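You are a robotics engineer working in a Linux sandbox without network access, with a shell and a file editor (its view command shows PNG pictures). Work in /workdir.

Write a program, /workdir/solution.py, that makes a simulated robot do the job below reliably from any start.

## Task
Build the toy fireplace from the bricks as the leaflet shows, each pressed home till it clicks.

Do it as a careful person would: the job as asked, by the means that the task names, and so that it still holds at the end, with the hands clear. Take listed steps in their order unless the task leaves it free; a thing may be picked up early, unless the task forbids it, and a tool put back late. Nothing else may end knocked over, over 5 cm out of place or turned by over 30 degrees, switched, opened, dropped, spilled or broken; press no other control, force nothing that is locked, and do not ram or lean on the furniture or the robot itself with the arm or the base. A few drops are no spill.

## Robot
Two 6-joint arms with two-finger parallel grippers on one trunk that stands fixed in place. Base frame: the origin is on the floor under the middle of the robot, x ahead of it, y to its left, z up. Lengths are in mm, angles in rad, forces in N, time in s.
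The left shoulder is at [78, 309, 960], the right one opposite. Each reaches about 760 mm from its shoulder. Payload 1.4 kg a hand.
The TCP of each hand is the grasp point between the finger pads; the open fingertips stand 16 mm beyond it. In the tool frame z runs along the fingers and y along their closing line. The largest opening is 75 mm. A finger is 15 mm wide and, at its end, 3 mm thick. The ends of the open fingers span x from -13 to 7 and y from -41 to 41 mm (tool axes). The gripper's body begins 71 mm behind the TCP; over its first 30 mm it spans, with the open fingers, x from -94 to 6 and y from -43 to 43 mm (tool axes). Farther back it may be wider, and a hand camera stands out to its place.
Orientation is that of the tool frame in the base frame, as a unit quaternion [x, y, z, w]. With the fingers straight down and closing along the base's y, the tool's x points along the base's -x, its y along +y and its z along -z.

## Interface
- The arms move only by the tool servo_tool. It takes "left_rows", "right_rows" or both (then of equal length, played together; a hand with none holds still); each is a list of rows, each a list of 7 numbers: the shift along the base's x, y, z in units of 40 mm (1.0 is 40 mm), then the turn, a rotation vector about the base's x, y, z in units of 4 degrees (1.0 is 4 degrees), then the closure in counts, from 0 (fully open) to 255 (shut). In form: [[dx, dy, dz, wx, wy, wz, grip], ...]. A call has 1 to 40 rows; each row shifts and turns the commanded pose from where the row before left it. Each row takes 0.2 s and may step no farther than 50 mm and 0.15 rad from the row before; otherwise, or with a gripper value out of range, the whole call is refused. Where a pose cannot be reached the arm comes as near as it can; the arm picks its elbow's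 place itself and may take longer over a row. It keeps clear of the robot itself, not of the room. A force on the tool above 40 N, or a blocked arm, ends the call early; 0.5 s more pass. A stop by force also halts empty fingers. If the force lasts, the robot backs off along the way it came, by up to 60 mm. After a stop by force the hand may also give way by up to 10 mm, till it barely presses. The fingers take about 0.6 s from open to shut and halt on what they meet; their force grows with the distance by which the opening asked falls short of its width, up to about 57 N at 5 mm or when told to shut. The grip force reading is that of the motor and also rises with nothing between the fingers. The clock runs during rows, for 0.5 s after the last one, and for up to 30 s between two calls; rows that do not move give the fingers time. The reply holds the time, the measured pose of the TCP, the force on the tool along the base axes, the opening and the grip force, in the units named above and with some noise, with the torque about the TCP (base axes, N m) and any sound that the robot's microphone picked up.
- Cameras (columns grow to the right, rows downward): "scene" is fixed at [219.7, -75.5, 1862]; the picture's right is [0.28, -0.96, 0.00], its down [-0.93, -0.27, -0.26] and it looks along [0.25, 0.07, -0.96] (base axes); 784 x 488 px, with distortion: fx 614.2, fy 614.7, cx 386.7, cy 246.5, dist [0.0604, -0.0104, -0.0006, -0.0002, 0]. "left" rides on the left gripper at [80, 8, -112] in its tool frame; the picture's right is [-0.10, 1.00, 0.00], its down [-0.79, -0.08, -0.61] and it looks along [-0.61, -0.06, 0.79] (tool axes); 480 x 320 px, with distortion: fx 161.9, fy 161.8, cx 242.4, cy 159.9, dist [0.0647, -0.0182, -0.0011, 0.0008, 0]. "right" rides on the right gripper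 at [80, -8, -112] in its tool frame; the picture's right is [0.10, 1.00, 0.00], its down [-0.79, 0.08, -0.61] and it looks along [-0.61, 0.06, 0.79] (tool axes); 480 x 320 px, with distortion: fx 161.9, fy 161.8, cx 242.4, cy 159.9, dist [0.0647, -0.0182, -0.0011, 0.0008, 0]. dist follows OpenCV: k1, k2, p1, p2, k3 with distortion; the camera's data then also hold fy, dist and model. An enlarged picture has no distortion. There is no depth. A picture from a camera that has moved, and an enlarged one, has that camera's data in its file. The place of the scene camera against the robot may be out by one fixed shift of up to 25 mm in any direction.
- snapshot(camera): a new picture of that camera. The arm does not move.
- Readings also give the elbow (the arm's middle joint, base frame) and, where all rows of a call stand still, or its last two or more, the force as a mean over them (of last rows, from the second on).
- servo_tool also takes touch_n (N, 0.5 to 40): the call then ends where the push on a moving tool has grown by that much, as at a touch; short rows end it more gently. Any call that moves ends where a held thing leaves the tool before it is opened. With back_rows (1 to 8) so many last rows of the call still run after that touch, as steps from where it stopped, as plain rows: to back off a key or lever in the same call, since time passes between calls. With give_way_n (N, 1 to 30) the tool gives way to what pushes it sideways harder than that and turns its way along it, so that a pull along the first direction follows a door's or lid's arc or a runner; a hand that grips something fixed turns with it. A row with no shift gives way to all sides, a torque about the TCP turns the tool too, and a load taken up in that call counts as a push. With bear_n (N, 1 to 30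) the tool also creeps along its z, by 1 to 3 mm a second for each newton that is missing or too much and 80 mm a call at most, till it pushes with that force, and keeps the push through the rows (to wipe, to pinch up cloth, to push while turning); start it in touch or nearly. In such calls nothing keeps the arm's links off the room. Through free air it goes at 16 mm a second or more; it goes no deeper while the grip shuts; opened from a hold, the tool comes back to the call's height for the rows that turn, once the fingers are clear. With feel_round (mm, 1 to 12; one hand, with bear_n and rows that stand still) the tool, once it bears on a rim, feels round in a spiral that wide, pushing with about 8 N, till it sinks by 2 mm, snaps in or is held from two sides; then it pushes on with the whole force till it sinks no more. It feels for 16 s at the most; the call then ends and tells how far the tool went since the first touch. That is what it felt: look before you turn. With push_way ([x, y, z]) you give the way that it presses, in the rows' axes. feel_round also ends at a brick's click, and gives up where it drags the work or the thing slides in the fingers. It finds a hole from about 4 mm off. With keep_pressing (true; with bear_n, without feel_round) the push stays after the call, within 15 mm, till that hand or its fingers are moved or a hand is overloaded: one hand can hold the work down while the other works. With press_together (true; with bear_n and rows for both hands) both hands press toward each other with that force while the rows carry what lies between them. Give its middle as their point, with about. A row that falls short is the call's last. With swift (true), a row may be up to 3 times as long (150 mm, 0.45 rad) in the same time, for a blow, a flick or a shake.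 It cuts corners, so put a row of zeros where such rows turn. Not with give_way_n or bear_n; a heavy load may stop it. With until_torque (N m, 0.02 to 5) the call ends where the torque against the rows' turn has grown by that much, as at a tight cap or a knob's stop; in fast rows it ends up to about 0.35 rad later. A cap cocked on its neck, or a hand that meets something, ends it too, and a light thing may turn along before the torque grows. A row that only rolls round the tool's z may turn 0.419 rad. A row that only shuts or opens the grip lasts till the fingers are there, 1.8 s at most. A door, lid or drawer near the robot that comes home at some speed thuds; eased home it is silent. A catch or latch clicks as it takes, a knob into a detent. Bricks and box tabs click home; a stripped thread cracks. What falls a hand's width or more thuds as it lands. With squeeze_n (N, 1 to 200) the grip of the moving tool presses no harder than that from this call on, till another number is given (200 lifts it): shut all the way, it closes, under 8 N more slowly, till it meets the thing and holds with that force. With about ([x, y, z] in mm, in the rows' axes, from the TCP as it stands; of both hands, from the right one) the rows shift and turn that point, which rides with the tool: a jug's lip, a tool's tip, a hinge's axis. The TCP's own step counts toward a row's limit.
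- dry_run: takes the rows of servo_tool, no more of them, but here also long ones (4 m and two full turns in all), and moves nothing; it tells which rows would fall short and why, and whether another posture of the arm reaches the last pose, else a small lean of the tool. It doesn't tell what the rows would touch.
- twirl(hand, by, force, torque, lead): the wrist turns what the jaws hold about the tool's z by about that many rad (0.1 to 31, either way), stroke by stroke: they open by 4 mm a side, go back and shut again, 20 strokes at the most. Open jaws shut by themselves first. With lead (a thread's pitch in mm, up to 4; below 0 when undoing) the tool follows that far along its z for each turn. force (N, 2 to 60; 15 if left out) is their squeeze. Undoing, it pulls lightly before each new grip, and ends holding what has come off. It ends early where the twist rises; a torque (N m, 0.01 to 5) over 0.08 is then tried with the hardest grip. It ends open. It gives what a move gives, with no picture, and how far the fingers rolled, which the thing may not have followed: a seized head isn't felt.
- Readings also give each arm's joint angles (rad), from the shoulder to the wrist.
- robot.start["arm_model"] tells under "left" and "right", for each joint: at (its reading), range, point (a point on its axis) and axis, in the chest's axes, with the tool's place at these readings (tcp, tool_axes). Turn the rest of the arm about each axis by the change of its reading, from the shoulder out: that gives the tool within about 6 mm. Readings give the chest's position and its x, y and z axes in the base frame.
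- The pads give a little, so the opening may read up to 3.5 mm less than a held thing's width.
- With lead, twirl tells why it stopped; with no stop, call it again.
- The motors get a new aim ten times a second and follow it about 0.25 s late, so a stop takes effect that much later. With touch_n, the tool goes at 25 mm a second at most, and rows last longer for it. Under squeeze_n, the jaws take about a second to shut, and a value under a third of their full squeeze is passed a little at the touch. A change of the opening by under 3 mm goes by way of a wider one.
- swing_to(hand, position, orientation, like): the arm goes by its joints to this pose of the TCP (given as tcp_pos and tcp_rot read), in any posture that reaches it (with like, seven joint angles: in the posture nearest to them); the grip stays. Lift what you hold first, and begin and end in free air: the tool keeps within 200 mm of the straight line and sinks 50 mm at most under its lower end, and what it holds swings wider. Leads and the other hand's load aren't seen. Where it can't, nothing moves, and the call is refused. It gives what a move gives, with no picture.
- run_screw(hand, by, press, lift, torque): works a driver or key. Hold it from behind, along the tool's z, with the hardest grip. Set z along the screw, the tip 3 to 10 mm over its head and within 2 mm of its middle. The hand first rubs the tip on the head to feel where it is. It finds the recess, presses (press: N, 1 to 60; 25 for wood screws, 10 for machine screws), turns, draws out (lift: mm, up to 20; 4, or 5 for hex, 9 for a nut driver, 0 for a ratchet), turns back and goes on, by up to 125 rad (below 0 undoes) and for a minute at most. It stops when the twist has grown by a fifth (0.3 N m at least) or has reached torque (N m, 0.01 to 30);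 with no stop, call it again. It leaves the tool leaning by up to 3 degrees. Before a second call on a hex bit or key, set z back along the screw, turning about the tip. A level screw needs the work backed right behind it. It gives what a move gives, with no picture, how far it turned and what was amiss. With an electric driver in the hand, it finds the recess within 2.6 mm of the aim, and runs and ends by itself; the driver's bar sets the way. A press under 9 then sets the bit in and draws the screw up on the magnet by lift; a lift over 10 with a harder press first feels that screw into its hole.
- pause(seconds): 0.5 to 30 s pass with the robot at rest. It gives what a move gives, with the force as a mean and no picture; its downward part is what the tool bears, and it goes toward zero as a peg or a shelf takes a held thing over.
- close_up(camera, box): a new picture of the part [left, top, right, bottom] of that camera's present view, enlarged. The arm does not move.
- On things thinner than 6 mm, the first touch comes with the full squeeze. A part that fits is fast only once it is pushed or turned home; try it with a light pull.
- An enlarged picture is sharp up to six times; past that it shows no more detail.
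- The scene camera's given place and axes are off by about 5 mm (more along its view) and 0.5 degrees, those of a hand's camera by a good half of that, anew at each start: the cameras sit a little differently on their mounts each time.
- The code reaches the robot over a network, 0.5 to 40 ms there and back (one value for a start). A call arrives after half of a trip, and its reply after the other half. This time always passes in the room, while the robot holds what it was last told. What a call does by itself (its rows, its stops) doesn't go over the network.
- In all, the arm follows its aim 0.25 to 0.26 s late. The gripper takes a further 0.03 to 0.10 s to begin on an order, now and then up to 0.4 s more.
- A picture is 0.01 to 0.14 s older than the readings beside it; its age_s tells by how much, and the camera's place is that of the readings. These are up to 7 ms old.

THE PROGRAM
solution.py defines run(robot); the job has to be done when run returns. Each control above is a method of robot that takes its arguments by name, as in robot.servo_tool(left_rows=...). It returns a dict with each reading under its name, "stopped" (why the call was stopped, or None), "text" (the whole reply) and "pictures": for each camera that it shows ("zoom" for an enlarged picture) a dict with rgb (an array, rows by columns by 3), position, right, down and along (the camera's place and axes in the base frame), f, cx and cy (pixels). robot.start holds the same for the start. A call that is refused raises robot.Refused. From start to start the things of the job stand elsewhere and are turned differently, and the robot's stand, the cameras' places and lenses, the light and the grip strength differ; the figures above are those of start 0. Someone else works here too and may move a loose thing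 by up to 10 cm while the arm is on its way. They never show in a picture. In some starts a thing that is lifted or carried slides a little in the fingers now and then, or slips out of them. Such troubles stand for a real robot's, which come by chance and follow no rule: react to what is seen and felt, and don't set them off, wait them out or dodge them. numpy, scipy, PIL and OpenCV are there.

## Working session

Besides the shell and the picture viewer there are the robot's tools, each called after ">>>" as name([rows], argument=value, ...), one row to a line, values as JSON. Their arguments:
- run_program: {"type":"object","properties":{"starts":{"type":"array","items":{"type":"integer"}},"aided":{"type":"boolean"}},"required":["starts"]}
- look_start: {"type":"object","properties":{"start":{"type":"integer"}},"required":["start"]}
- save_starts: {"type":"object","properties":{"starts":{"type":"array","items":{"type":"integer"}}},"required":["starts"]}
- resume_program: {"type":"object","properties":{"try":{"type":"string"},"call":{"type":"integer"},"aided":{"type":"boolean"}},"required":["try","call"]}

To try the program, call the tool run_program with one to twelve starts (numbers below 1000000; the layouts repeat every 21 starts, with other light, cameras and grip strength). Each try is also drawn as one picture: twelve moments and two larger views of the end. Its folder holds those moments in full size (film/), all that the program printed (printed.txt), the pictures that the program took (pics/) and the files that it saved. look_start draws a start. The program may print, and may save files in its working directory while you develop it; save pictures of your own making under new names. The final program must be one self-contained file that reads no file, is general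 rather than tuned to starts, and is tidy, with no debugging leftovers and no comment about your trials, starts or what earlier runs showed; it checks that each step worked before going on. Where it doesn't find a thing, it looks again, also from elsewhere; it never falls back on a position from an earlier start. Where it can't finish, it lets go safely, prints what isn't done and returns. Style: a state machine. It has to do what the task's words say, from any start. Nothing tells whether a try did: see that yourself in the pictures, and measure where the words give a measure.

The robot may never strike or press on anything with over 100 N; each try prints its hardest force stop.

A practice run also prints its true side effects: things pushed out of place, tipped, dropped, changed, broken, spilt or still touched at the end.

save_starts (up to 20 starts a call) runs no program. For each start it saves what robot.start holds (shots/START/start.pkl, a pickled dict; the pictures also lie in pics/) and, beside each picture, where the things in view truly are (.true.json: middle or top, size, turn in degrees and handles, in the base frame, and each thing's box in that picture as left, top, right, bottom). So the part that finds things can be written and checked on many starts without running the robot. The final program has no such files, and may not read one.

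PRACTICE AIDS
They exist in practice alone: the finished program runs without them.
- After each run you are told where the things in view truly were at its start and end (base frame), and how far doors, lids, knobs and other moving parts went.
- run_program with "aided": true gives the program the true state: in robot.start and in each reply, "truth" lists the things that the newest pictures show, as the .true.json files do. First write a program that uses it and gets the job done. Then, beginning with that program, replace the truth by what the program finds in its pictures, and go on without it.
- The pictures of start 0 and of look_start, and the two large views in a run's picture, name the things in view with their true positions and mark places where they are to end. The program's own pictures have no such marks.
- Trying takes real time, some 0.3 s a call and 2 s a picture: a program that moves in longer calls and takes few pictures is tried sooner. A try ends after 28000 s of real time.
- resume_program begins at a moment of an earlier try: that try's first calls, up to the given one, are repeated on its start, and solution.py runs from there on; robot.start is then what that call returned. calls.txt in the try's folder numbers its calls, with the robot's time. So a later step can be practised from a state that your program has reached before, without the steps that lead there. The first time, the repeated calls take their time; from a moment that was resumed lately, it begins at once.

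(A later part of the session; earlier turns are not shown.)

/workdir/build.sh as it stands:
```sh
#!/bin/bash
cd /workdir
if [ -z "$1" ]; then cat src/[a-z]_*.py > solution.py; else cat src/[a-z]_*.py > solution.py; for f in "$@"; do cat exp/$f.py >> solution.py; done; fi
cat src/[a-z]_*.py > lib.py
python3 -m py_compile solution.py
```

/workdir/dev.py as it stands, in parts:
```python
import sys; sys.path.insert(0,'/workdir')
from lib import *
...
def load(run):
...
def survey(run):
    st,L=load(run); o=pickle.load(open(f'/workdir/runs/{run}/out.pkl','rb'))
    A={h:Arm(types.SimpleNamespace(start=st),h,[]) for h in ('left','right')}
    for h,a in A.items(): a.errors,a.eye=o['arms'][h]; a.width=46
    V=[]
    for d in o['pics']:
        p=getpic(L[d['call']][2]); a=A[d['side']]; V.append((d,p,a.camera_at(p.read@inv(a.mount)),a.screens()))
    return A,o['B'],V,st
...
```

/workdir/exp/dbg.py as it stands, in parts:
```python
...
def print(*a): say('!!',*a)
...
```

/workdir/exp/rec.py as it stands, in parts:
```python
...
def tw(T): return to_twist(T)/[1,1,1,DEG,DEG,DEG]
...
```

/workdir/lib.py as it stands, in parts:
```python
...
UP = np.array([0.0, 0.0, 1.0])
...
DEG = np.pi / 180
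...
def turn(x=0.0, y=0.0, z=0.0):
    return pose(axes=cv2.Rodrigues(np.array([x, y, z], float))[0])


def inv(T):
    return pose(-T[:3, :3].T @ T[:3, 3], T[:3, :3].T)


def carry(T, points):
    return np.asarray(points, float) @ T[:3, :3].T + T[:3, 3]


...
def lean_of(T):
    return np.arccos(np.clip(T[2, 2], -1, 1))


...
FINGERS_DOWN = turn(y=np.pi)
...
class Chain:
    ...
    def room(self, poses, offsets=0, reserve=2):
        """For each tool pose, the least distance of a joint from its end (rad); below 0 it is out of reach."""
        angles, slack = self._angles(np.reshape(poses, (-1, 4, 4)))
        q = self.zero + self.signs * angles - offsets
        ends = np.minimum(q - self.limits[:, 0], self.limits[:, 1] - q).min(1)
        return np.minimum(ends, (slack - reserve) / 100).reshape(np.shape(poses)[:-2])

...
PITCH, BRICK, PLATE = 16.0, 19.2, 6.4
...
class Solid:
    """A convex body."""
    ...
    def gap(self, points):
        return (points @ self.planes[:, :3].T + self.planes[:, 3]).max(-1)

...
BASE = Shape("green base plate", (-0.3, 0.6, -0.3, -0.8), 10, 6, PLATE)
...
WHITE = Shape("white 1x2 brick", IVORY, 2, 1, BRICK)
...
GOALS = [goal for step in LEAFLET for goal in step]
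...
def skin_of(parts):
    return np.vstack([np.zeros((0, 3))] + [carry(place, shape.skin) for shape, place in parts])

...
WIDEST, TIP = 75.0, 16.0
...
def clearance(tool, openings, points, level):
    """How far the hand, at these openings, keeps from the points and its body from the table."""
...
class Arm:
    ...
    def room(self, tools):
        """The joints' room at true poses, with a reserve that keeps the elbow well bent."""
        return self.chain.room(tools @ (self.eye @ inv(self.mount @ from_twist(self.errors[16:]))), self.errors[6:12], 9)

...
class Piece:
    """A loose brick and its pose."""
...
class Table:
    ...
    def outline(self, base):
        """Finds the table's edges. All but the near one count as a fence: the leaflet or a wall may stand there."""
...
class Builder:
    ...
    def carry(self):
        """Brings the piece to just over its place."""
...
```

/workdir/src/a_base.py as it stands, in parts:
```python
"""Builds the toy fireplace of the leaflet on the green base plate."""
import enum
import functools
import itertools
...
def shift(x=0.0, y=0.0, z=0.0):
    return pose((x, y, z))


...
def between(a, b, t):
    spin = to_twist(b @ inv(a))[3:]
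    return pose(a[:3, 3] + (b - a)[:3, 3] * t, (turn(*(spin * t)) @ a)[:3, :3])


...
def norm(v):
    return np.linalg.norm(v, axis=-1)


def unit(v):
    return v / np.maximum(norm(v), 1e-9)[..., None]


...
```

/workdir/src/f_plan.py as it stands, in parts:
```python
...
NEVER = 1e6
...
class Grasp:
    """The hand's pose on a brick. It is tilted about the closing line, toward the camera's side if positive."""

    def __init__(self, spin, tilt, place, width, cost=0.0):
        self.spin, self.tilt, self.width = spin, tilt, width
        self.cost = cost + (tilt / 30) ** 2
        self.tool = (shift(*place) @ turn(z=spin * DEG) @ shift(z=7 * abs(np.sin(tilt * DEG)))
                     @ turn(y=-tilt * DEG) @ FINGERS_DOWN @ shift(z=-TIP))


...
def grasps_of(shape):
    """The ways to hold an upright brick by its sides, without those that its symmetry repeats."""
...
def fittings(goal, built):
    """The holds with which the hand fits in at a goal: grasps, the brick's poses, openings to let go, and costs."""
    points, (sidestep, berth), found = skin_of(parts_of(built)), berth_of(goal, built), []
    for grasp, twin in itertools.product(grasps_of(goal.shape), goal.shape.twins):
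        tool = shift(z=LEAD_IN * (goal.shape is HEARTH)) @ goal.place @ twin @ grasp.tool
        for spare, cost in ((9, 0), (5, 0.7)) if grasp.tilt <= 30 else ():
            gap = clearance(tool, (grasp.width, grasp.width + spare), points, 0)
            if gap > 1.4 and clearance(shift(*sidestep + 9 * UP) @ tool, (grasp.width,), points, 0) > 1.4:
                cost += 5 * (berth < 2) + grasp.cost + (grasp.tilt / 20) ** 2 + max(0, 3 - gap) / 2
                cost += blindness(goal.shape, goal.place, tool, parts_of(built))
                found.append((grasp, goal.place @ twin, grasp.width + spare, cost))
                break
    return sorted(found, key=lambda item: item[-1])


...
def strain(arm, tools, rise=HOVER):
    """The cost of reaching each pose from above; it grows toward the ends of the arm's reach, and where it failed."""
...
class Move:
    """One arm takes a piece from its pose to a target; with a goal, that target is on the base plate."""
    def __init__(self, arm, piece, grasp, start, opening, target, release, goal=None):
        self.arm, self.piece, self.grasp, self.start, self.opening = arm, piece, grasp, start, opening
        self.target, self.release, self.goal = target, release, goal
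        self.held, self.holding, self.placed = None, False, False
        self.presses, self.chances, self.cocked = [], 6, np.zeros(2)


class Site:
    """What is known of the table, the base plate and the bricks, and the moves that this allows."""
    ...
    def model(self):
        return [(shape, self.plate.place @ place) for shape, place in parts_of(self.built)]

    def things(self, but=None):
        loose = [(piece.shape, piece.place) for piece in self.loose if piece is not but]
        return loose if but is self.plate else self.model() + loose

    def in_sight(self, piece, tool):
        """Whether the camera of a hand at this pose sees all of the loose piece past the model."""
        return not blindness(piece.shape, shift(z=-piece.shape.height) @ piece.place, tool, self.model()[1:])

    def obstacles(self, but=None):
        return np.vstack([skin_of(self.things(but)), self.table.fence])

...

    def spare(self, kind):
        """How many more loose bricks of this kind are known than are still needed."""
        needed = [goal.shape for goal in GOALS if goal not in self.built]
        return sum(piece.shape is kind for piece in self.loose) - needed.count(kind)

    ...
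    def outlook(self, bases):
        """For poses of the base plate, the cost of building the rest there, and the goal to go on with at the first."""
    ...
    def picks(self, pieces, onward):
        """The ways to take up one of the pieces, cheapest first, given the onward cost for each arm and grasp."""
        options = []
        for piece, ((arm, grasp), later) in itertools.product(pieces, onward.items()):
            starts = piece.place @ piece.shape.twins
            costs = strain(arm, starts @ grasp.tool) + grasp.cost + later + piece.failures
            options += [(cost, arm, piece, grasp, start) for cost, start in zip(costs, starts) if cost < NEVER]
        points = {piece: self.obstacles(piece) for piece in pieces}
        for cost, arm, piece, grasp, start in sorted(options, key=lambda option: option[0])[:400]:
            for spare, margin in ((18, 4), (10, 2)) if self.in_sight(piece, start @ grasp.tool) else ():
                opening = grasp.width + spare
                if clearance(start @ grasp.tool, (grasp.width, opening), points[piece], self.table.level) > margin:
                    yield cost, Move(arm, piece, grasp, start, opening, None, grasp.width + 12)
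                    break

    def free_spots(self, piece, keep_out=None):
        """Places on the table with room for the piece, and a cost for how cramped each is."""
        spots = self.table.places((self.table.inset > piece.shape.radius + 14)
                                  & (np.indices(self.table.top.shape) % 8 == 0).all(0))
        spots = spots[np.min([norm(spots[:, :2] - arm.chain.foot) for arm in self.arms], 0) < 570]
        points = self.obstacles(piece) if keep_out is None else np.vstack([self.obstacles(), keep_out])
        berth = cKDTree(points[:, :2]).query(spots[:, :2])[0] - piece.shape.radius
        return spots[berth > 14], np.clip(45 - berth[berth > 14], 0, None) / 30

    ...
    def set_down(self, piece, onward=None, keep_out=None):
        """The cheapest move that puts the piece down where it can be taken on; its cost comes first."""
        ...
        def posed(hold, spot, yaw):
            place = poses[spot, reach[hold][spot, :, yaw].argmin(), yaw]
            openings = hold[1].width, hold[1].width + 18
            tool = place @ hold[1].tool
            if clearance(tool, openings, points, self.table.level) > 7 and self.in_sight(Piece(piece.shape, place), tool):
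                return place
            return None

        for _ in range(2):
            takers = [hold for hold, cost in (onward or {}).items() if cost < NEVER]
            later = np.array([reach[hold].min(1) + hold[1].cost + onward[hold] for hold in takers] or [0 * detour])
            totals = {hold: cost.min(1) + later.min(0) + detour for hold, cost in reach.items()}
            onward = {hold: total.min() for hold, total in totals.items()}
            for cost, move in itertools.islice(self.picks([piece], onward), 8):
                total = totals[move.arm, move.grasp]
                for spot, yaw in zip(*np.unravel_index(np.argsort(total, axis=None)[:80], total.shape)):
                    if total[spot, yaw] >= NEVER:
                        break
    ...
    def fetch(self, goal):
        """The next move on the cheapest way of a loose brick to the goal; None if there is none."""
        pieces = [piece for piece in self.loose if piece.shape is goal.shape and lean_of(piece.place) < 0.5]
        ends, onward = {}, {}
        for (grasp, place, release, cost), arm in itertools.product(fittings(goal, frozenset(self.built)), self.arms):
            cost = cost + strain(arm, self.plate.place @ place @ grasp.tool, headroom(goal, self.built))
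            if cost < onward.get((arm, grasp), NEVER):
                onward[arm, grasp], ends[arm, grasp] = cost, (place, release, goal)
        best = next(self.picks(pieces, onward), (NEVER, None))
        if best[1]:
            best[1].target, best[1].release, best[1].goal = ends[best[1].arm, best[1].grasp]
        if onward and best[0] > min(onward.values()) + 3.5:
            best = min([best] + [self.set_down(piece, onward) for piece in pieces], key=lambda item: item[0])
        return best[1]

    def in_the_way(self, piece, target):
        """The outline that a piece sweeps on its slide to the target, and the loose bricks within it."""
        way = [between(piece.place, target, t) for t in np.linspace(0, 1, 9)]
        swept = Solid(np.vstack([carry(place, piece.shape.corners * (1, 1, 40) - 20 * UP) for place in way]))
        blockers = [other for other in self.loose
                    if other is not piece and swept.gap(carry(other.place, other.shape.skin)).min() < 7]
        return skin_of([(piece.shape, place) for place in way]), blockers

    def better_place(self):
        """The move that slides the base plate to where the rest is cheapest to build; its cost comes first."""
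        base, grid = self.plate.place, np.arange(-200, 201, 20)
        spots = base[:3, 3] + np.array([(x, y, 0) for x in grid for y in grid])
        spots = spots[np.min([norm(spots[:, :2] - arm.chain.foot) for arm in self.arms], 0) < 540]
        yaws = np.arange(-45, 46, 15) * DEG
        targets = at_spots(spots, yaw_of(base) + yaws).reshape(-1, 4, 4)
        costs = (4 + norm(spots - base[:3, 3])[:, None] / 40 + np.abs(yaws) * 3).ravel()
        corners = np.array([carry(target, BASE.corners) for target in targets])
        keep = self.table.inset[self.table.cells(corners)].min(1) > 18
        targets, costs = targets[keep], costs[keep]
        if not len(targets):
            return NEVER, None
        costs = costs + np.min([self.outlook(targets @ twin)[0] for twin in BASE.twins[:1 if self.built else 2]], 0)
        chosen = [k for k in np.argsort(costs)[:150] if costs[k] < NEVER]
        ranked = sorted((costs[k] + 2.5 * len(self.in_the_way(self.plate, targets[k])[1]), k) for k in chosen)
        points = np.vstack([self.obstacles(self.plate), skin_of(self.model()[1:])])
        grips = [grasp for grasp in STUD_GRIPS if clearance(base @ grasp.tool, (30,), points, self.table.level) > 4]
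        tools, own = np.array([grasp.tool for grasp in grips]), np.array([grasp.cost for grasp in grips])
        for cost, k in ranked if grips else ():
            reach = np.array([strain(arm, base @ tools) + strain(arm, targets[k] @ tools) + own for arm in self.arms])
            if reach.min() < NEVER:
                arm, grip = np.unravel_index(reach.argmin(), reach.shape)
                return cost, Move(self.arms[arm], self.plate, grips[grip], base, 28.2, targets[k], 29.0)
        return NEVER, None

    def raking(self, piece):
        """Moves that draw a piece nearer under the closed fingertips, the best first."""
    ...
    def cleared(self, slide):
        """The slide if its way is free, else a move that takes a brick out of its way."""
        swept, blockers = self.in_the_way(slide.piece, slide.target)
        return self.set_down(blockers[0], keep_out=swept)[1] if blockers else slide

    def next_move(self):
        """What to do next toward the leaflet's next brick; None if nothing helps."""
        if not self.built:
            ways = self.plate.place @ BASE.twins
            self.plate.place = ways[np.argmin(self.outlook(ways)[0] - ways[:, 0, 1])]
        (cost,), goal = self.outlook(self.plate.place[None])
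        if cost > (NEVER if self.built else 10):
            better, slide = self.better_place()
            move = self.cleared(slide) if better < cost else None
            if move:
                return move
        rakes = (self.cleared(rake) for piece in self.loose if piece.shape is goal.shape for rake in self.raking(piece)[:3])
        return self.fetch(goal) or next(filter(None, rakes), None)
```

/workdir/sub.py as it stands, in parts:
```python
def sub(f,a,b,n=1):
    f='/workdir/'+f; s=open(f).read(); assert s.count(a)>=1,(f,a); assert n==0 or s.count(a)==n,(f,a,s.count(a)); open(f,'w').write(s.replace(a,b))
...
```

```bash
cd /workdir && cat sub.py dev.py && cat > tmp/e1.py <<'EOF'
import sys; sys.path.insert(0,'/workdir')
from sub import *
f='src/f_plan.py'
sub('src/a_base.py','import enum\n','import copy\nimport enum\n')
sub(f,'''    def things(self, but=None):''','''    def when_needed(self, kind):
        """The site as it will be when the last brick of this kind is fetched."""
        site, last = copy.copy(self), max(k for k, goal in enumerate(GOALS) if goal.shape is kind)
        site.built = list(dict.fromkeys(self.built + GOALS[:last]))
        site.loose = [piece for piece in self.loose if any(goal.shape is piece.shape for goal in GOALS[last:])]
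        return site

    def things(self, but=None):''')
sub(f,'''    def free_spots(self''','''    def shut_off(self, piece):
        """Whether no hand will get at the piece when its turn comes, should the model creep a little toward it."""
        site = self.when_needed(piece.shape)
        site.plate = Piece(BASE, shift(*12 * unit((piece.middle - self.plate.middle)[:2])) @ self.plate.place)
        return not any(site.picks([piece], dict.fromkeys(itertools.product(self.arms, grasps_of(piece.shape)), 0)))

    def free_spots(self''')
between(f,'''        points = self.obstacles(piece)
        detour''','''        for _ in range(2):
            takers''','''        ahead = self.when_needed(piece.shape)
        points = np.vstack([self.obstacles(piece), skin_of(ahead.model())])
        detour = (2.5 + cramped + norm(spots - piece.middle) / 500 + norm(spots - self.plate.middle) / 500)[:, None]

        def posed(hold, spot, yaw):
            place = poses[spot, reach[hold][spot, :, yaw].argmin(), yaw]
            there, tool = Piece(piece.shape, place), place @ hold[1].tool
            if (clearance(tool, (hold[1].width, hold[1].width + 18), points, self.table.level) > 7
                    and ahead.in_sight(there, tool) and not self.shut_off(there)):
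                return place
            return None

''')
EOF
./py tmp/e1.py; grep -n "for _ in range(2)" -B16 -A6 src/f_plan.py
```

```text
def sub(f,a,b,n=1):
    f='/workdir/'+f; s=open(f).read(); assert s.count(a)>=1,(f,a); assert n==0 or s.count(a)==n,(f,a,s.count(a)); open(f,'w').write(s.replace(a,b))
def between(f,a,b,new):
    f='/workdir/'+f; s=open(f).read(); i=s.index(a); j=s.index(b,i+1) if b else len(s); open(f,'w').write(s[:i]+new+s[j:])
import sys; sys.path.insert(0,'/workdir')
from lib import *
import lib
import pickle,time,types,json,glob,os
exec(open('/workdir/exp/rec.py').read())
def load(run):
    st,L=pickle.load(open(f'/workdir/runs/{run}/log.pkl','rb'))
    fs=sorted([f for f in glob.glob(f'/workdir/runs/{run}/pics/*.png') if not os.path.basename(f).startswith('000')],key=lambda f:int(os.path.basename(f).split('_')[0]))
    i=0
    for n,k,r in L:
        for c,p in (r.get('pictures') or {}).items():
            p['file']=fs[i] if i<len(fs) else None; i+=1
    if i!=len(fs): print('pictures',i,'files',len(fs))
    return st,L
def getpic(r):
    p=list(r['pictures'].values())[0]
    return Picture(dict(p,rgb=cv2.imread(p['file'])[:,:,::-1]))
def survey(run):
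    st,L=load(run); o=pickle.load(open(f'/workdir/runs/{run}/out.pkl','rb'))
    A={h:Arm(types.SimpleNamespace(start=st),h,[]) for h in ('left','right')}
    for h,a in A.items(): a.errors,a.eye=o['arms'][h]; a.width=46
    V=[]
    for d in o['pics']:
        p=getpic(L[d['call']][2]); a=A[d['side']]; V.append((d,p,a.camera_at(p.read@inv(a.mount)),a.screens()))
    return A,o['B'],V,st
def ids(run):
    st,L=load(run); S,I=pickle.load(open(f'/workdir/runs/{run}/snap.pkl','rb'))
    return {n:(getpic(L[n-1][2]),cam,[Solid(*s) for s in sc],col,place) for n,cam,sc,col,place in I}
def sheet(ims,cols,name='a'):
    ims=list(ims)
    while len(ims)%cols: ims.append(ims[0]*0)
    cv2.imwrite(f'/workdir/tmp/{name}.png',np.vstack([np.hstack(ims[i:i+cols]) for i in range(0,len(ims),cols)]))
def label(im,t): im=np.ascontiguousarray(im); cv2.putText(im,t,(3,14),0,.5,(0,255,255),1); return im
260-        spots, cramped = self.free_spots(piece, keep_out)
261-        if not len(spots):
262-            return NEVER, None
263-        reach, poses = self.reach_map(piece.shape, spots)
264-        ahead = self.when_needed(piece.shape)
265-        points = np.vstack([self.obstacles(piece), skin_of(ahead.model())])
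266-        detour = (2.5 + cramped + norm(spots - piece.middle) / 500 + norm(spots - self.plate.middle) / 500)[:, None]
267-
268-        def posed(hold, spot, yaw):
269-            place = poses[spot, reach[hold][spot, :, yaw].argmin(), yaw]
270-            there, tool = Piece(piece.shape, place), place @ hold[1].tool
271-            if (clearance(tool, (hold[1].width, hold[1].width + 18), points, self.table.level) > 7
272-                    and ahead.in_sight(there, tool) and not self.shut_off(there)):
273-                return place
274-            return None
275-
276:        for _ in range(2):
277-            takers = [hold for hold, cost in (onward or {}).items() if cost < NEVER]
278-            later = np.array([reach[hold].min(1) + hold[1].cost + onward[hold] for hold in takers] or [0 * detour])
279-            totals = {hold: cost.min(1) + later.min(0) + detour for hold, cost in reach.items()}
280-            onward = {hold: total.min() for hold, total in totals.items()}
281-            for cost, move in itertools.islice(self.picks([piece], onward), 8):
282-                total = totals[move.arm, move.grasp]
```

```bash
cd /workdir && cat > tmp/e2.py <<'EOF'
import sys; sys.path.insert(0,'/workdir')
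from sub import *
f='src/f_plan.py'
between(f,'''    def in_the_way(self''','''    def better_place''','''    def in_the_way(self, piece, target):
        """The outline that a piece sweeps on its slide to the target, and the other pieces within it."""
        way = [between(piece.place, target, t) for t in np.linspace(0, 1, 9)]
        swept = Solid(np.vstack([carry(place, piece.shape.corners * (1, 1, 40) - 20 * UP) for place in way[1:]]))
        blockers = [other for other in self.loose + [self.plate]
                    if other is not piece and swept.gap(carry(other.place, other.shape.skin)).min() < 7]
        return skin_of([(piece.shape, place) for place in way]), blockers

''')
between(f,'''    def raking(self''','''    def pressing''','''    def raking(self, piece):
        """The next move toward drawing a piece nearer under the closed fingertips; None if there is none."""
        options, points = [], self.obstacles(piece)
        top = carry(piece.place, piece.shape.hull.corners)
        top = np.r_[top[top[:, 2] > top[:, 2].max() - 2, :2].mean(0), top[:, 2].max()]
        for arm, tilt, roll in itertools.product(self.arms, range(20, 61, 5), (90, -90)):
            out = top[:2] - arm.chain.foot
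            facing = shift(*top) @ turn(z=np.arctan2(out[1], out[0]))
            tool = facing @ shift(x=4) @ turn(y=-tilt * DEG) @ turn(z=roll * DEG) @ FINGERS_DOWN @ shift(z=-TIP)
            grasp = Grasp(0, 0, (0, 0, 0), 0)
            grasp.tool = inv(piece.place) @ tool
            for veer, share in itertools.product(range(-60, 61, 20), (1, 0.5)) if strain(arm, tool, 20) < NEVER else ():
                pull = shift(*(facing @ turn(z=veer * DEG))[:3, 0] * -share * np.clip(norm(out) - 590, 50, 130))
                blockers = self.in_the_way(piece, pull @ piece.place)[1]
                cost = strain(arm, np.array([tool, pull @ tool]), 20).sum() + NEVER * (self.plate in blockers)
                if cost < NEVER and min(clearance(shift(z=4) @ between(tool, pull @ tool, t), (0,), points,
                                                  self.table.level) for t in (0, 0.5, 1)) > 3:
                    cost += tilt / 15 + abs(veer) / 40 - 3 * share + 3 * len(blockers) - 5 * self.in_sight(piece, tool)
                    options.append((cost, Move(arm, piece, grasp, piece.place, 0, pull @ piece.place, 0)))
        best = [move for _, move in sorted(options, key=lambda option: option[0])[:3]]
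        return next(filter(None, map(self.cleared, best)), None)

''')
between(f,'''        rakes = (self.cleared''',None,'''        for piece in filter(self.shut_off, self.loose):
            move = self.set_down(piece)[1] or self.raking(piece)
            if move:
                return move
        rakes = (self.raking(piece) for piece in self.loose if piece.shape is goal.shape)
        return self.fetch(goal) or next(filter(None, rakes), None)
''')
EOF
./py tmp/e2.py; ./build.sh rec dbg cfg; (./py tmp/pl2.py 2 19 3 > tmp/o1.txt &  ./py tmp/pl2.py 12 13 16 > tmp/o2.txt; wait); cat tmp/o1.txt tmp/o2.txt | cut -c1-130 | grep -v " place .* 0\.[0-9]s"
```

```text
===== 2 [ 527.69 -183.06  739.63    0.      0.     89.69] ['white arch', 'grey sloped brick'] [13.75  9.82]
  rake  grey sloped brick    right spin 0 tilt 0 [-8.58 -3.96 23.45] [ 630. -164.] [ 605. -169.  111.] 3.3s
  rake  red 2x2 brick        left  spin 0 tilt 0 [ 3.52 -1.9  23.45] [713.  79.] [619. 111.  10.] 3.6s
  place black 1x4 brick      right spin 0 tilt 0 [0.  0.  7.5] [ 533. -373.]  2.3s
  place black 1x4 brick      right spin 0 tilt 0 [0.  0.  7.5] [407.  27.]  2.2s
  place orange sloped brick  right spin 180 tilt 20 [ 6.   -0.    9.89] [ 468. -390.]  2.0s
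  place beige 2x3 plate      right spin 0 tilt 0 [0. 0. 3.] [423. -60.]  2.7s
  place beige 2x3 plate      right spin 0 tilt 10 [-6.    0.    4.22] [492. -42.]  2.3s
  relay red 2x2 brick        left  spin 0 tilt 0 [0.  0.  7.5] [470. 290.] [480.   0.  75.] 3.2s
  place red 2x2 brick        right spin 0 tilt 20 [-6.    0.    9.89] [480.   0.]  2.2s
  place red 2x2 brick        right spin 0 tilt -20 [6.   0.   9.89] [ 618. -226.]  2.4s
  relay red 2x2 brick        left  spin 0 tilt 30 [ 0.  0. 11.] [619. 111.] [460. -20. -30.] 3.2s
  place red 2x2 brick        right spin 0 tilt 10 [0.   0.   8.72] [460. -20.]  2.7s
  relay red 2x2 brick        left  spin 0 tilt 40 [ 0.  0. 12.] [593.  23.] [480. -20. -45.] 3.0s
  place red 2x2 brick        right spin 0 tilt 0 [0.  0.  7.5] [480. -20.]  2.7s
  place white 1x2 brick      right spin 90 tilt 0 [0.  0.  7.5] [ 437. -496.]  2.0s
  NONE white arch []
  place white 1x2 brick      right spin 90 tilt 0 [0.  3.5 7.5] [ 377. -275.]  2.3s
  place brown 2x4 plate      right spin 0 tilt 0 [0. 0. 3.] [ 404. -165.]  2.2s
  relay brown 2x4 plate      left  spin 0 tilt 0 [0. 0. 3.] [431. 203.] [420.  60. -30.] 2.5s
  place brown 2x4 plate      right spin 0 tilt 0 [0. 0. 3.] [420.  60.]  2.2s
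  NONE grey sloped brick [array([ 605.39, -169.21,  749.25])]
  NONE grey sloped brick [array([ 605.39, -169.21,  749.25])]
  relay yellow round brick   left  spin 0 tilt -20 [-1.5   0.    9.89] [546.  45.] [480. -40.  75.] 2.0s
  place yellow round brick   right spin 0 tilt 0 [-1.5  0.   7.5] [480. -40.]  1.6s
  relay yellow round brick   left  spin 0 tilt 40 [-1.5  0.  12. ] [691. 164.] [500. -40.   0.] 2.2s
  place yellow round brick   right spin 0 tilt 0 [-1.5  0.   7.5] [500. -40.]  2.0s
  place grey 2x2 brick       right spin 0 tilt 0 [0.  0.  7.5] [ 441. -311.]  1.6s
===== 19 [472.28  73.9  740.16   0.     0.    41.65] ['grey sloped brick'] [6.93 7.42]
  relay red 2x2 brick        left  spin 0 tilt 40 [ 0.  0. 12.] [644.  68.] [380. 160.  15.] 0.8s
  rake  black 1x4 brick      left  spin 0 tilt 0 [ 2.38 -3.21 23.45] [676. 151.] [627. 163.  40.] 1.5s
  relay black 1x4 brick      left  spin 0 tilt 40 [ 0.  0. 12.] [627. 163.] [400. 320.  15.] 0.9s
  rake  beige 2x3 plate      left  spin 0 tilt 0 [-2.71 -2.95 10.65] [751. 363.] [648. 354. 138.] 2.4s
  place black 1x4 brick      left  spin 0 tilt 0 [0.  0.  7.5] [400. 320.]  1.1s
  relay beige 2x3 plate      left  spin 90 tilt 40 [0.  0.  7.5] [648. 354.] [420. 320. -45.] 0.9s
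  relay white arch           right spin 0 tilt -10 [0.   0.   8.72] [ 583. -163.] [ 400. -100.   60.] 0.6s
  NONE grey sloped brick []
  NONE grey sloped brick []
  relay grey 2x2 brick       right spin 0 tilt 0 [0.  0.  7.5] [ 480. -321.] [400. -80.  60.] 0.5s
===== 3 [ 500.23 -120.66  739.79    0.      0.     95.98] [] [7.42 7.19]
  relay grey 2x2 brick       right spin 0 tilt 40 [ 0.  0. 12.] [ 658. -148.] [ 620. -240.   15.] 0.6s
  rake  brown 2x4 plate      right spin 0 tilt 0 [ 2.6  -3.04 10.65] [609. -45.] [588. -90.  74.] 1.8s
  relay brown 2x4 plate      right spin 0 tilt 30 [0.  0.  6.5] [588. -90.] [400.  80. -15.] 0.6s
  rake  black 1x4 brick      left  spin 0 tilt 0 [ 3.43 -2.07 23.45] [694.  83.] [632. 133.  12.] 1.1s
  place black 1x4 brick      right spin 0 tilt 0 [0.  0.  7.5] [ 399. -236.]  1.1s
  relay black 1x4 brick      left  spin 0 tilt 30 [ 0.  0. 11.] [632. 133.] [380. -20. -15.] 1.0s
  place black 1x4 brick      right spin 0 tilt 0 [0.  0.  7.5] [380. -20.]  1.0s
  relay beige 2x3 plate      left  spin 0 tilt 20 [0.   0.   5.39] [564. 105.] [380. -20. -75.] 1.1s
  relay red 2x2 brick        left  spin 0 tilt 0 [0.  0.  7.5] [488. 165.] [380. -20.  45.] 1.6s
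  relay red 2x2 brick        left  spin 0 tilt -10 [0.   0.   8.72] [575. 211.] [380. -20.  45.] 1.3s
  relay red 2x2 brick        left  spin 0 tilt 10 [0.   0.   8.72] [561. 295.] [380. -20.  60.] 1.0s
  relay brown 2x4 plate      left  spin 0 tilt 0 [0. 0. 3.] [468. 242.] [400.  80. -60.] 0.7s
===== 12 [ 547.19 -206.54  739.67    0.      0.     88.81] [] [     15.24 2000014.95]
  drag  green base plate     right spin 270 tilt 10 [-0.    3.5   8.22] [ 547. -207.] [ 527. -227.   89.] 4.5s
     -> [7.07 6.84]
  rake  white 1x2 brick      left  spin 0 tilt 0 [-3.98  0.41 23.45] [732.  37.] [611.  85. 165.] 1.2s
  place black 1x4 brick      right spin 0 tilt 0 [0.  0.  7.5] [ 390. -429.]  1.1s
  relay black 1x4 brick      left  spin 0 tilt 10 [0.   0.   8.72] [534. 241.] [400. -60.   0.] 1.0s
  relay beige 2x3 plate      left  spin 0 tilt 40 [0.  0.  7.5] [705. 215.] [400. -80. -75.] 1.0s
  relay white arch           right spin 0 tilt 40 [-6.  0. 12.] [ 674. -247.] [ 440. -420.  -45.] 0.7s
  relay white 1x2 brick      left  spin 0 tilt 30 [ 0.  0. 11.] [611.  85.] [ 420. -100.  -45.] 1.0s
  relay brown 2x4 plate      left  spin 0 tilt 10 [0.   0.   4.22] [494.  50.] [460.  20. -75.] 0.6s
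  relay grey sloped brick    right spin 180 tilt 30 [ 0.  0. 11.] [ 637. -373.] [ 560. -380. -120.] 1.0s
  relay yellow round brick   right spin 0 tilt 40 [-1.5  0.  12. ] [ 653. -129.] [500. -80.   0.] 0.6s
===== 13 [486.2  -11.74 738.54   0.     0.   124.58] ['grey sloped brick'] [22.58 26.21]
  drag  green base plate     left  spin 90 tilt 0 [32. -8.  7.] [486. -12.] [446. -12. 125.] 5.6s
     -> [4.38 9.07]
  rake  beige 2x3 plate      right spin 0 tilt 0 [ 1.58 -3.68 10.65] [678. -22.] [591. -28.  91.] 2.8s
  relay beige 2x3 plate      right spin 90 tilt 40 [0.  0.  7.5] [591. -28.] [540.  40. -15.] 1.5s
  place black 1x4 brick      right spin 0 tilt 10 [0.   0.   8.72] [ 521. -393.]  1.5s
  place black 1x4 brick      left  spin 0 tilt 10 [0.   0.   8.72] [414. 340.]  1.0s
  relay red 2x2 brick        left  spin 0 tilt 0 [0.  0.  7.5] [434. 157.] [ 360. -100.   45.] 2.6s
  place red 2x2 brick        right spin 0 tilt 10 [0.   0.   8.72] [ 360. -100.]  1.0s
  relay red 2x2 brick        right spin 0 tilt 30 [ 0.  0. 11.] [617. -93.] [ 360. -100.   30.] 1.9s
  relay red 2x2 brick        left  spin 0 tilt 40 [ 0.  0. 12.] [682. 306.] [ 360. -100.   30.] 1.6s
  relay red 2x2 brick        left  spin 0 tilt 40 [-6.  0. 12.] [649.  91.] [480. 140.  15.] 0.8s
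  relay white 1x2 brick      left  spin 90 tilt -10 [0.   0.   8.72] [561. 114.] [ 360.  120. -105.] 1.6s
  NONE grey sloped brick []
===== 16 [673.52 -97.75 738.06   0.     0.    77.46] ['white arch'] [19000000. 19000000.]
  relay beige 2x3 plate      right spin 90 tilt 0 [0. 0. 3.] [ 481. -108.] [440.  20.  60.] 4.6s
  relay beige 2x3 plate      right spin 0 tilt 0 [0. 0. 3.] [ 461. -248.] [ 460. -320.   30.] 4.7s
  drag  green base plate     right spin 90 tilt 30 [ 64.  -35.5  10.5] [674. -98.] [ 494. -178. -103.] 4.5s
     -> [7.86 5.96]
  rake  red 2x2 brick        right spin 0 tilt 0 [ 2.3  -3.27 23.45] [ 735. -402.] [ 644. -388.   46.] 1.1s
  rake  orange sloped brick  right spin 0 tilt 0 [-7.31  3.94 23.45] [ 672. -260.] [ 622. -264.  -75.] 1.7s
  rake  orange sloped brick  right spin 0 tilt 0 [-7.31  3.94 23.45] [ 622. -264.] [ 581. -235.  -75.] 2.0s
  rake  orange sloped brick  right spin 0 tilt 0 [-7.55  3.97 23.45] [ 581. -235.] [ 559. -246.  -75.] 1.8s
  place black 1x4 brick      right spin 0 tilt 10 [0.   0.   8.72] [491. -27.]  1.9s
  place black 1x4 brick      right spin 0 tilt 10 [ 0.    0.   14.02] [ 548. -283.]  1.5s
  place orange sloped brick  right spin 180 tilt 20 [ 6.   -0.    9.89] [ 559. -246.]  1.3s
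  place beige 2x3 plate      right spin 90 tilt 0 [0. 0. 3.] [440.  20.]  1.2s
  place beige 2x3 plate      right spin 0 tilt 0 [0. 0. 3.] [ 460. -320.]  1.2s
  place red 2x2 brick        right spin 0 tilt 30 [ 0.  0. 11.] [ 644. -388.]  2.1s
  relay red 2x2 brick        left  spin 0 tilt 20 [0.   0.   9.89] [609. 212.] [460. -20.  15.] 1.8s
  place red 2x2 brick        right spin 0 tilt -10 [6.   0.   8.72] [460. -20.]  1.1s
  relay red 2x2 brick        left  spin 0 tilt 30 [ 0.  0. 11.] [635. 284.] [460. -20. -45.] 1.6s
  place red 2x2 brick        right spin 0 tilt 10 [0.   0.   8.72] [460. -20.]  1.1s
  relay red 2x2 brick        left  spin 0 tilt 40 [ 0.  0. 12.] [628.  68.] [460. -20.  30.] 1.3s
  place red 2x2 brick        right spin 0 tilt 0 [0.  0.  7.5] [460. -20.]  1.1s
  place white 1x2 brick      right spin 90 tilt 10 [0.   0.   8.72] [ 479. -382.]  1.1s
  NONE white arch []
  relay white 1x2 brick      left  spin 0 tilt 0 [0.  0.  7.5] [452. 241.] [ 460.    0. -135.] 1.4s
  relay brown 2x4 plate      left  spin 0 tilt 10 [0.   0.   4.22] [510.  85.] [460.   0. -60.] 1.0s
  relay brown 2x4 plate      left  spin 0 tilt 10 [0.   0.   4.22] [534. 297.] [460.   0. -60.] 0.7s
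  relay grey sloped brick    right spin 180 tilt 20 [0.   0.   9.89] [ 543. -494.] [ 500. -340. -105.] 1.2s
  relay yellow round brick   left  spin 0 tilt 20 [-1.5   0.    9.89] [575. 145.] [480. -20.   0.] 0.5s
```

```bash
cd /workdir && grep -n "def raking" -A28 src/f_plan.py | head -40; tail -12 src/f_plan.py; ls runs | tail -8
```

```text
341:    def raking(self, piece):
342-        """The next move toward drawing a piece nearer under the closed fingertips; None if there is none."""
343-        options, points = [], self.obstacles(piece)
344-        top = carry(piece.place, piece.shape.hull.corners)
345-        top = np.r_[top[top[:, 2] > top[:, 2].max() - 2, :2].mean(0), top[:, 2].max()]
346-        for arm, tilt, roll in itertools.product(self.arms, range(20, 61, 5), (90, -90)):
347-            out = top[:2] - arm.chain.foot
348-            facing = shift(*top) @ turn(z=np.arctan2(out[1], out[0]))
349-            tool = facing @ shift(x=4) @ turn(y=-tilt * DEG) @ turn(z=roll * DEG) @ FINGERS_DOWN @ shift(z=-TIP)
350-            grasp = Grasp(0, 0, (0, 0, 0), 0)
351-            grasp.tool = inv(piece.place) @ tool
352-            for veer, share in itertools.product(range(-60, 61, 20), (1, 0.5)) if strain(arm, tool, 20) < NEVER else ():
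353-                pull = shift(*(facing @ turn(z=veer * DEG))[:3, 0] * -share * np.clip(norm(out) - 590, 50, 130))
354-                blockers = self.in_the_way(piece, pull @ piece.place)[1]
355-                cost = strain(arm, np.array([tool, pull @ tool]), 20).sum() + NEVER * (self.plate in blockers)
356-                if cost < NEVER and min(clearance(shift(z=4) @ between(tool, pull @ tool, t), (0,), points,
357-                                                  self.table.level) for t in (0, 0.5, 1)) > 3:
358-                    cost += tilt / 15 + abs(veer) / 40 - 3 * share + 3 * len(blockers) - 5 * self.in_sight(piece, tool)
359-                    options.append((cost, Move(arm, piece, grasp, piece.place, 0, pull @ piece.place, 0)))
360-        best = [move for _, move in sorted(options, key=lambda option: option[0])[:3]]
361-        return next(filter(None, map(self.cleared, best)), None)
362-
363-    def pressing(self, move):
364-        """The arm, and the pose of its fingertips, with which to push the piece home: on its high side if it is cocked."""
365-        points, options = skin_of(parts_of(self.built)), []
366-        high = unit(move.cocked) * min(150 * norm(move.cocked), 12)
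367-        for arm, (grasp, point) in itertools.product(self.arms, presses_of(move.goal.shape)):
368-            tool = self.plate.place @ move.target @ grasp.tool
369-            cost = strain(arm, tool, headroom(move.goal, self.built)) + grasp.cost + 2 * (arm is not move.arm)
        (cost,), goal = self.outlook(self.plate.place[None])
        if cost > (NEVER if self.built else 10):
            better, slide = self.better_place()
            move = self.cleared(slide) if better < cost else None
            if move:
                return move
        for piece in filter(self.shut_off, self.loose):
            move = self.set_down(piece)[1] or self.raking(piece)
            if move:
                return move
        rakes = (self.raking(piece) for piece in self.loose if piece.shape is goal.shape)
        return self.fetch(goal) or next(filter(None, rakes), None)
016_start16
016_start9
017_start0
017_start13
017_start15
017_start19
017_start7
017_start9
```

```bash
cd /workdir && cat > tmp/e3.py <<'EOF'
import sys; sys.path.insert(0,'/workdir')
from sub import *
f='src/f_plan.py'
between(f,'''@functools.lru_cache(None)
def grasps_of''','''def on_tiptoe''','''@functools.lru_cache(None)
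def grasps_of(shape, firm=False):
    """The ways to hold an upright brick by its sides, without those that its symmetry repeats.

    A hold from end to end of a long brick, or by the low front of a sloped one, does for shifting it but is not firm.
    """
    found = []
    for spin in range(0, round(shape.period / DEG), 90):
        width = 2 * shape.half[1 - spin // 90 % 2]
        low = shape.form == "slope" and spin % 180 > 0
        heights = ((3.0, 0),) if shape.height == PLATE or low else ((7.5, 0), (12.8, 0.8))
        offsets = (-1.5,) if shape.form == "round" else (0, 3.5, -3.5) if shape is WHITE else (0, 6, -6)
        if low or width > 50:
            heights, offsets = ((heights[0][0], 2),), () if firm or width > WIDEST - 10 else (0,)
        for tilt, offset, (height, cost) in itertools.product((0, 10, -10, 20, -20, 30, 40), offsets, heights):
            place = carry(turn(z=spin * DEG), (offset, 0, height))
            found.append(Grasp(spin, tilt, place, width, cost + abs(offset) / 20))
    return found


''')
EOF
grep -n "grasps_of" src/*.py
```

```text
src/f_plan.py:21:def grasps_of(shape):
src/f_plan.py:88:    for grasp, twin in itertools.product(grasps_of(goal.shape), goal.shape.twins):
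src/f_plan.py:236:        return not any(site.picks([piece], dict.fromkeys(itertools.product(self.arms, grasps_of(piece.shape)), 0)))
src/f_plan.py:251:        for arm, grasp in itertools.product(self.arms, grasps_of(shape)):
src/f_plan.py:256:                for arm in self.arms for grasp in grasps_of(shape)}, poses
```

```bash
cd /workdir && cat > tmp/e3.py <<'EOF'
import sys; sys.path.insert(0,'/workdir')
from sub import *
f='src/f_plan.py'
sub(f,'''    def __init__(self, spin, tilt, place, width, cost=0.0):
        self.spin, self.tilt, self.width = spin, tilt, width
''','''    def __init__(self, spin, tilt, place, width, cost=0.0, firm=True):
        self.spin, self.tilt, self.width, self.firm = spin, tilt, width, firm
''')
between(f,'''@functools.lru_cache(None)
def grasps_of''','''def on_tiptoe''','''@functools.lru_cache(None)
def grasps_of(shape):
    """The ways to hold an upright brick by its sides, without those that its symmetry repeats.

    A hold by the ends of a long brick, or by the low front of a sloped one, does for shifting it but is not firm.
    """
    found = []
    for spin, tilt in itertools.product(range(0, round(shape.period / DEG), 90), (0, 10, -10, 20, -20, 30, 40)):
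        width = 2 * shape.half[1 - spin // 90 % 2]
        by_front = shape.form == "slope" and spin % 180 > 0
        heights = ((3.0, 0),) if shape.height == PLATE or by_front else ((7.5, 0), (12.8, 0.8))
        offsets = (-1.5,) if shape.form == "round" else (0, 3.5, -3.5) if shape is WHITE else (0, 6, -6)
        if width < 50 and not by_front:
            for offset, (height, cost) in itertools.product(offsets, heights):
                place = carry(turn(z=spin * DEG), (offset, 0, height))
                found.append(Grasp(spin, tilt, place, width, cost + abs(offset) / 20))
        elif width < WIDEST - 10:
            found.append(Grasp(spin, tilt, UP * heights[0][0], width, 2, firm=False))
    return found


''')
sub(f,'''for spare, cost in ((9, 0), (5, 0.7)) if grasp.tilt <= 30 else ():''','''for spare, cost in ((9, 0), (5, 0.7)) if grasp.firm and grasp.tilt <= 30 else ():''')
sub(f,'''                opening = grasp.width + spare
''','''                opening = min(grasp.width + spare, WIDEST)
''')
sub(f,'''start, opening, None, grasp.width + 12)''','''start, opening, None, min(grasp.width + 12, WIDEST))''')
between(f,'''    def shut_off(self''','''    def free_spots''','''    def at_hand(self, piece):
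        return any(self.picks([piece], dict.fromkeys(itertools.product(self.arms, grasps_of(piece.shape)), 0)))

    def shut_off(self, piece):
        """Whether no hand will get at the piece when its turn comes, should the model creep a little toward it."""
        site = self.when_needed(piece.shape)
        site.plate = Piece(BASE, shift(*12 * unit((piece.middle - self.plate.middle)[:2])) @ self.plate.place)
        return not site.at_hand(piece)

''')
between(f,'''    def raking(self''','''    def pressing''','''    def raking(self, piece):
        """The next move toward drawing a piece nearer under the closed fingertips; None if there is none."""
        options, points, rest = [], self.obstacles(piece), copy.copy(self)
        rest.loose = [other for other in self.loose if other is not piece]
        top = carry(piece.place, piece.shape.hull.corners)
        top = np.r_[top[top[:, 2] > top[:, 2].max() - 2, :2].mean(0), top[:, 2].max()]
        for arm, veer, share in itertools.product(self.arms, range(-60, 61, 20), (1, 0.5)):
            out = top[:2] - arm.chain.foot
            facing = shift(*top) @ turn(z=np.arctan2(out[1], out[0]))
            pull = shift(*(facing @ turn(z=veer * DEG))[:3, 0] * -share * np.clip(norm(out) - 590, 50, 130))
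            end, cost = pull @ piece.place, None
            for tilt, roll in itertools.product(range(20, 61, 5), (90, -90)):
                tool = facing @ shift(x=4) @ turn(y=-tilt * DEG) @ turn(z=roll * DEG) @ FINGERS_DOWN @ shift(z=-TIP)
                way = np.array([between(tool, pull @ tool, t) for t in (0, 0.5, 1)])
                own = strain(arm, way[::2], 20).sum() + tilt / 15
                if own < NEVER and min(clearance(shift(z=4) @ T, (0,), points, self.table.level) for T in way) > 3:
                    if cost is None:
                        blockers = self.in_the_way(piece, end)[1]
                        cost = NEVER * (self.plate in blockers) + 3 * len(blockers) + abs(veer) / 40 + 3 * (1 - share)
                        cost += 2 * (not rest.at_hand(Piece(piece.shape, end)))
                    grasp = Grasp(0, 0, (0, 0, 0), 0)
                    grasp.tool = inv(piece.place) @ tool
                    own += cost + 5 * (not self.in_sight(piece, tool))
                    options.append((own, Move(arm, piece, grasp, piece.place, 0, end, 0)))
        best = [move for cost, move in sorted(options, key=lambda option: option[0])[:3] if cost < NEVER]
        return next(filter(None, map(self.cleared, best)), None)

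''')
sub(f,'''    def better_place(self):
        """The move that slides the base plate to where the rest is cheapest to build; its cost comes first."""
        base, grid = self.plate.place, np.arange(-200, 201, 20)
        spots = base[:3, 3] + np.array([(x, y, 0) for x in grid for y in grid])
''','''    def better_place(self, away_from=None):
        """The move that slides the base plate to where the rest is cheapest to build; its cost comes first."""
        base, grid = self.plate.place, np.arange(-200, 201, 20)
        spots = base[:3, 3] + np.array([(x, y, 0) for x in grid for y in grid])
        if away_from:
            spots = spots[norm(spots - away_from.middle) > norm(base[:3, 3] - away_from.middle) + 35]
''')
between(f,'''        for piece in filter(self.shut_off''',None,'''        for piece in filter(self.shut_off, self.loose):
            move = self.set_down(piece)[1] or self.bring_in(piece)
            if move:
                return move
        return self.fetch(goal) or next(filter(None, map(self.bring_in, self.loose_for(goal))), None)
''')
sub(f,'''    def next_move(self):''','''    def bring_in(self, piece):
        """A move that helps to get at a piece that no hand can take up: it is raked, or the base plate makes room."""
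        move = self.raking(piece)
        if move is None and norm(piece.middle - self.plate.middle) < 200:
            slide = self.better_place(away_from=piece)[1]
            return slide and self.cleared(slide)
        return move

    def next_move(self):''')
sub(f,'''        pieces = [piece for piece in self.loose if piece.shape is goal.shape and lean_of(piece.place) < 0.5]
        ends, onward = {}, {}
''','''        pieces, ends, onward = self.loose_for(goal), {}, {}
''')
sub(f,'''    def spare(self, kind):''','''    def loose_for(self, goal):
        return [piece for piece in self.loose if piece.shape is goal.shape]

    def spare(self, kind):''')
EOF
./py tmp/e3.py && ./build.sh rec dbg cfg && cat > tmp/pl3.py <<'EOF'
import sys; sys.path.insert(0,'/workdir')
from dev import *
import collections
D={}
for s in (2,3,12,13,16,19):
    st,L=load(f'012_start{s}'); A,B,V,st=survey(f'012_start{s}') if not os.path.exists(f'/workdir/tmp/AB{s}.pkl') else (*pickle.load(open(f'/workdir/tmp/AB{s}.pkl','rb')),0,0)
    pickle.dump((A,B),open(f'/workdir/tmp/AB{s}.pkl','wb'))
    D[s]=A,B,pickle.load(open(f'/workdir/tmp/site{s}.pkl','rb'))
verbose=len(sys.argv)>3
for seed in range(int(sys.argv[1]),int(sys.argv[2])):
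    r=np.random.default_rng(seed); s=list(D)[seed%6]; A,B,(top,ps)=D[s]
    P=np.array([p[:2,3] for k,p in ps]); H=ConvexHull(P)
    B2=shift(*r.uniform(-50,50,2))@B@turn(z=r.uniform(-.6,.6))
    site=Site(list(A.values()),B2); site.table.top=top.copy(); site.table.outline(B)
    for g in GOALS:
        while True:
            xy=r.uniform(P.min(0),P.max(0))
            if (H.equations@np.r_[xy,1]).max()>0: continue
            T=shift(*xy,site.table.level)@turn(z=r.uniform(-4,4))
            if cKDTree(site.obstacles()[:,:2]).query(carry(T,g.shape.skin)[:,:2])[0].min()>22: break
        site.loose.append(Piece(g.shape,T))
    c=collections.Counter(); t0=time.time(); tm=0
    for i in range(70):
        if len(site.built)==19: break
        t=time.time(); m=site.next_move(); tm=max(tm,time.time()-t)
        if m is None:
            g=site.outlook(site.plate.place[None])[1]; print('  NONE',g.shape.name,[tw(p.place)[[0,1,5]].round() for p in site.loose if p.shape is g.shape],tw(site.plate.place)[[0,1,5]].round()); site.built.append(g); site.loose.remove(site.loose_for(g)[0]); continue
        kind='drag' if m.piece is site.plate else 'place' if m.goal else 'relay' if m.grasp.width else 'rake'
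        c[kind+('' if m.grasp.firm else '*')+('!' if kind=='drag' and site.built else '')]+=1
        if verbose: print('  %-5s %-20s %-5s spin %d tilt %d'%(kind,m.piece.shape.name,m.arm.side,m.grasp.spin,m.grasp.tilt),tw(m.start)[[0,1,5]].round(),'' if m.goal else tw(m.target)[[0,1,5]].round(),'%.1fs'%(time.time()-t))
        if m.goal: site.loose.remove(m.piece); site.built.append(m.goal)
        else: m.piece.place=m.target
    print(seed,s,tw(B2)[[0,1,5]].round(),dict(c),'%.0fs max %.1f'%(time.time()-t0,tm),flush=True)
EOF
./py tmp/pl3.py 0 0; (timeout 540 ./py tmp/pl3.py 0 12 > tmp/o1.txt 2>&1 &  timeout 540 ./py tmp/pl3.py 12 24 > tmp/o2.txt 2>&1; wait); cat tmp/o1.txt tmp/o2.txt | cut -c1-170
```

```text
0 2 [ 541. -206.   58.] {'drag': 1, 'relay*': 2, 'rake': 1, 'place': 19, 'relay': 9} 62s max 10.9
1 3 [501. -76.  72.] {'drag': 1, 'rake': 1, 'place': 19, 'relay*': 1, 'relay': 5} 37s max 6.6
2 12 [ 523. -227.  110.] {'rake': 3, 'relay*': 1, 'relay': 6, 'place': 19} 46s max 6.0
3 13 [445. -38. 145.] {'rake': 1, 'place': 19, 'relay*': 4, 'relay': 6} 49s max 7.2
4 16 [718. -97. 110.] {'relay': 12, 'drag': 1, 'place': 19, 'relay*': 2} 50s max 6.1
5 19 [503. 105.  43.] {'drag': 1, 'rake': 1, 'relay': 6, 'place': 19, 'relay*': 1} 28s max 4.0
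6 2 [ 532. -199.   81.] {'drag': 1, 'rake': 1, 'relay': 10, 'place': 19} 41s max 4.1
7 3 [513. -81. 115.] {'drag': 1, 'place': 19, 'relay*': 1, 'relay': 4} 30s max 5.9
8 12 [ 530. -158.   76.] {'drag': 1, 'rake': 2, 'place': 19, 'relay': 7, 'relay*': 2} 38s max 5.1
9 13 [523. -33. 132.] {'relay': 6, 'drag': 1, 'place': 19, 'relay*': 1} 46s max 6.1
10 16 [ 719. -127.  100.] {'relay': 15, 'drag': 1, 'place': 19} 43s max 5.3
11 19 [435.  74.  49.] {'rake': 1, 'relay': 9, 'place': 19} 39s max 3.7
12 2 [ 503. -138.   68.] {'rake': 3, 'place': 19, 'relay': 14} 52s max 9.7
13 3 [537. -85. 117.] {'relay': 6, 'drag': 1, 'rake': 2, 'place': 19} 47s max 7.1
14 12 [ 580. -220.  103.] {'relay': 10, 'drag': 1, 'rake': 3, 'place': 19} 57s max 7.7
15 13 [505.  20. 114.] {'relay': 6, 'drag': 1, 'rake': 2, 'place': 19, 'relay*': 1} 59s max 8.9
16 16 [ 680. -105.   50.] {'relay': 12, 'drag': 1, 'rake': 1, 'place': 19, 'relay*': 3} 48s max 6.2
17 19 [507.  40.  46.] {'drag': 1, 'rake': 1, 'place': 19, 'relay': 5, 'relay*': 1} 33s max 6.5
18 2 [ 518. -161.   75.] {'rake': 2, 'relay': 7, 'place': 19, 'relay*': 1} 49s max 7.0
19 3 [492. -78.  80.] {'drag': 1, 'rake': 1, 'place': 19, 'relay*': 1, 'relay': 4} 27s max 4.4
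20 12 [ 525. -210.   63.] {'drag': 1, 'rake': 2, 'relay': 8, 'place': 19, 'relay*': 1} 36s max 4.5
21 13 [514.  -1. 139.] {'drag': 1, 'rake': 1, 'relay*': 2, 'place': 19, 'relay': 6} 34s max 4.9
  NONE black 1x4 brick [array([253., 278., -36.])] [ 500. -248.   34.]
22 16 [ 660. -128.   49.] {'relay': 10, 'drag': 1, 'rake': 6, 'place': 18} 58s max 6.4
```

```bash
cd /workdir && ./py tmp/pl3.py 22 23 v | head -20
```

```text
  relay white 1x2 brick      right spin 0 tilt 0 [ 459. -227.   16.] [ 420. -100.  -30.] 19.4s
  relay grey sloped brick    right spin 180 tilt 10 [ 526. -176. -126.] [ 500. -120. -150.] 5.3s
  drag  green base plate     right spin 0 tilt 30 [ 660. -128.   49.] [ 500. -248.   34.] 5.2s
  rake  white 1x2 brick      right spin 0 tilt 0 [661.  36. -78.] [575. -12. -78.] 4.9s
  place black 1x4 brick      right spin 0 tilt 10 [441.  -2.  49.]  1.5s
  rake  black 1x4 brick      left  spin 0 tilt 0 [492. 212. -36.] [443. 222. -36.] 2.7s
  rake  black 1x4 brick      left  spin 0 tilt 0 [443. 222. -36.] [394. 232. -36.] 2.6s
  rake  black 1x4 brick      left  spin 0 tilt 0 [394. 232. -36.] [345. 242. -36.] 3.1s
  rake  black 1x4 brick      left  spin 0 tilt 0 [345. 242. -36.] [296. 252. -36.] 2.5s
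  rake  black 1x4 brick      left  spin 0 tilt 0 [296. 252. -36.] [253. 278. -36.] 2.4s
  NONE black 1x4 brick [array([253., 278., -36.])] [ 500. -248.   34.]
  relay orange sloped brick  right spin 180 tilt 10 [ 457. -167. -170.] [ 420. -180.  105.] 1.9s
  place orange sloped brick  right spin 0 tilt -20 [ 420. -180.  105.]  1.1s
  place beige 2x3 plate      right spin 90 tilt 0 [ 546. -328.  161.]  0.8s
  relay beige 2x3 plate      left  spin 0 tilt 30 [584.  98. -40.] [ 440.    0. -120.] 1.2s
  place beige 2x3 plate      right spin 0 tilt 10 [440.   0.  60.]  1.1s
  place red 2x2 brick        right spin 0 tilt 0 [ 553. -397.   94.]  0.9s
  relay red 2x2 brick        right spin 0 tilt -20 [574. -78. 142.] [ 560. -340. -105.] 1.6s
  place red 2x2 brick        right spin 0 tilt 0 [ 560. -340. -105.]  0.9s
  relay red 2x2 brick        left  spin 0 tilt 30 [554.  44. -47.] [420.   0.  60.] 1.5s
```

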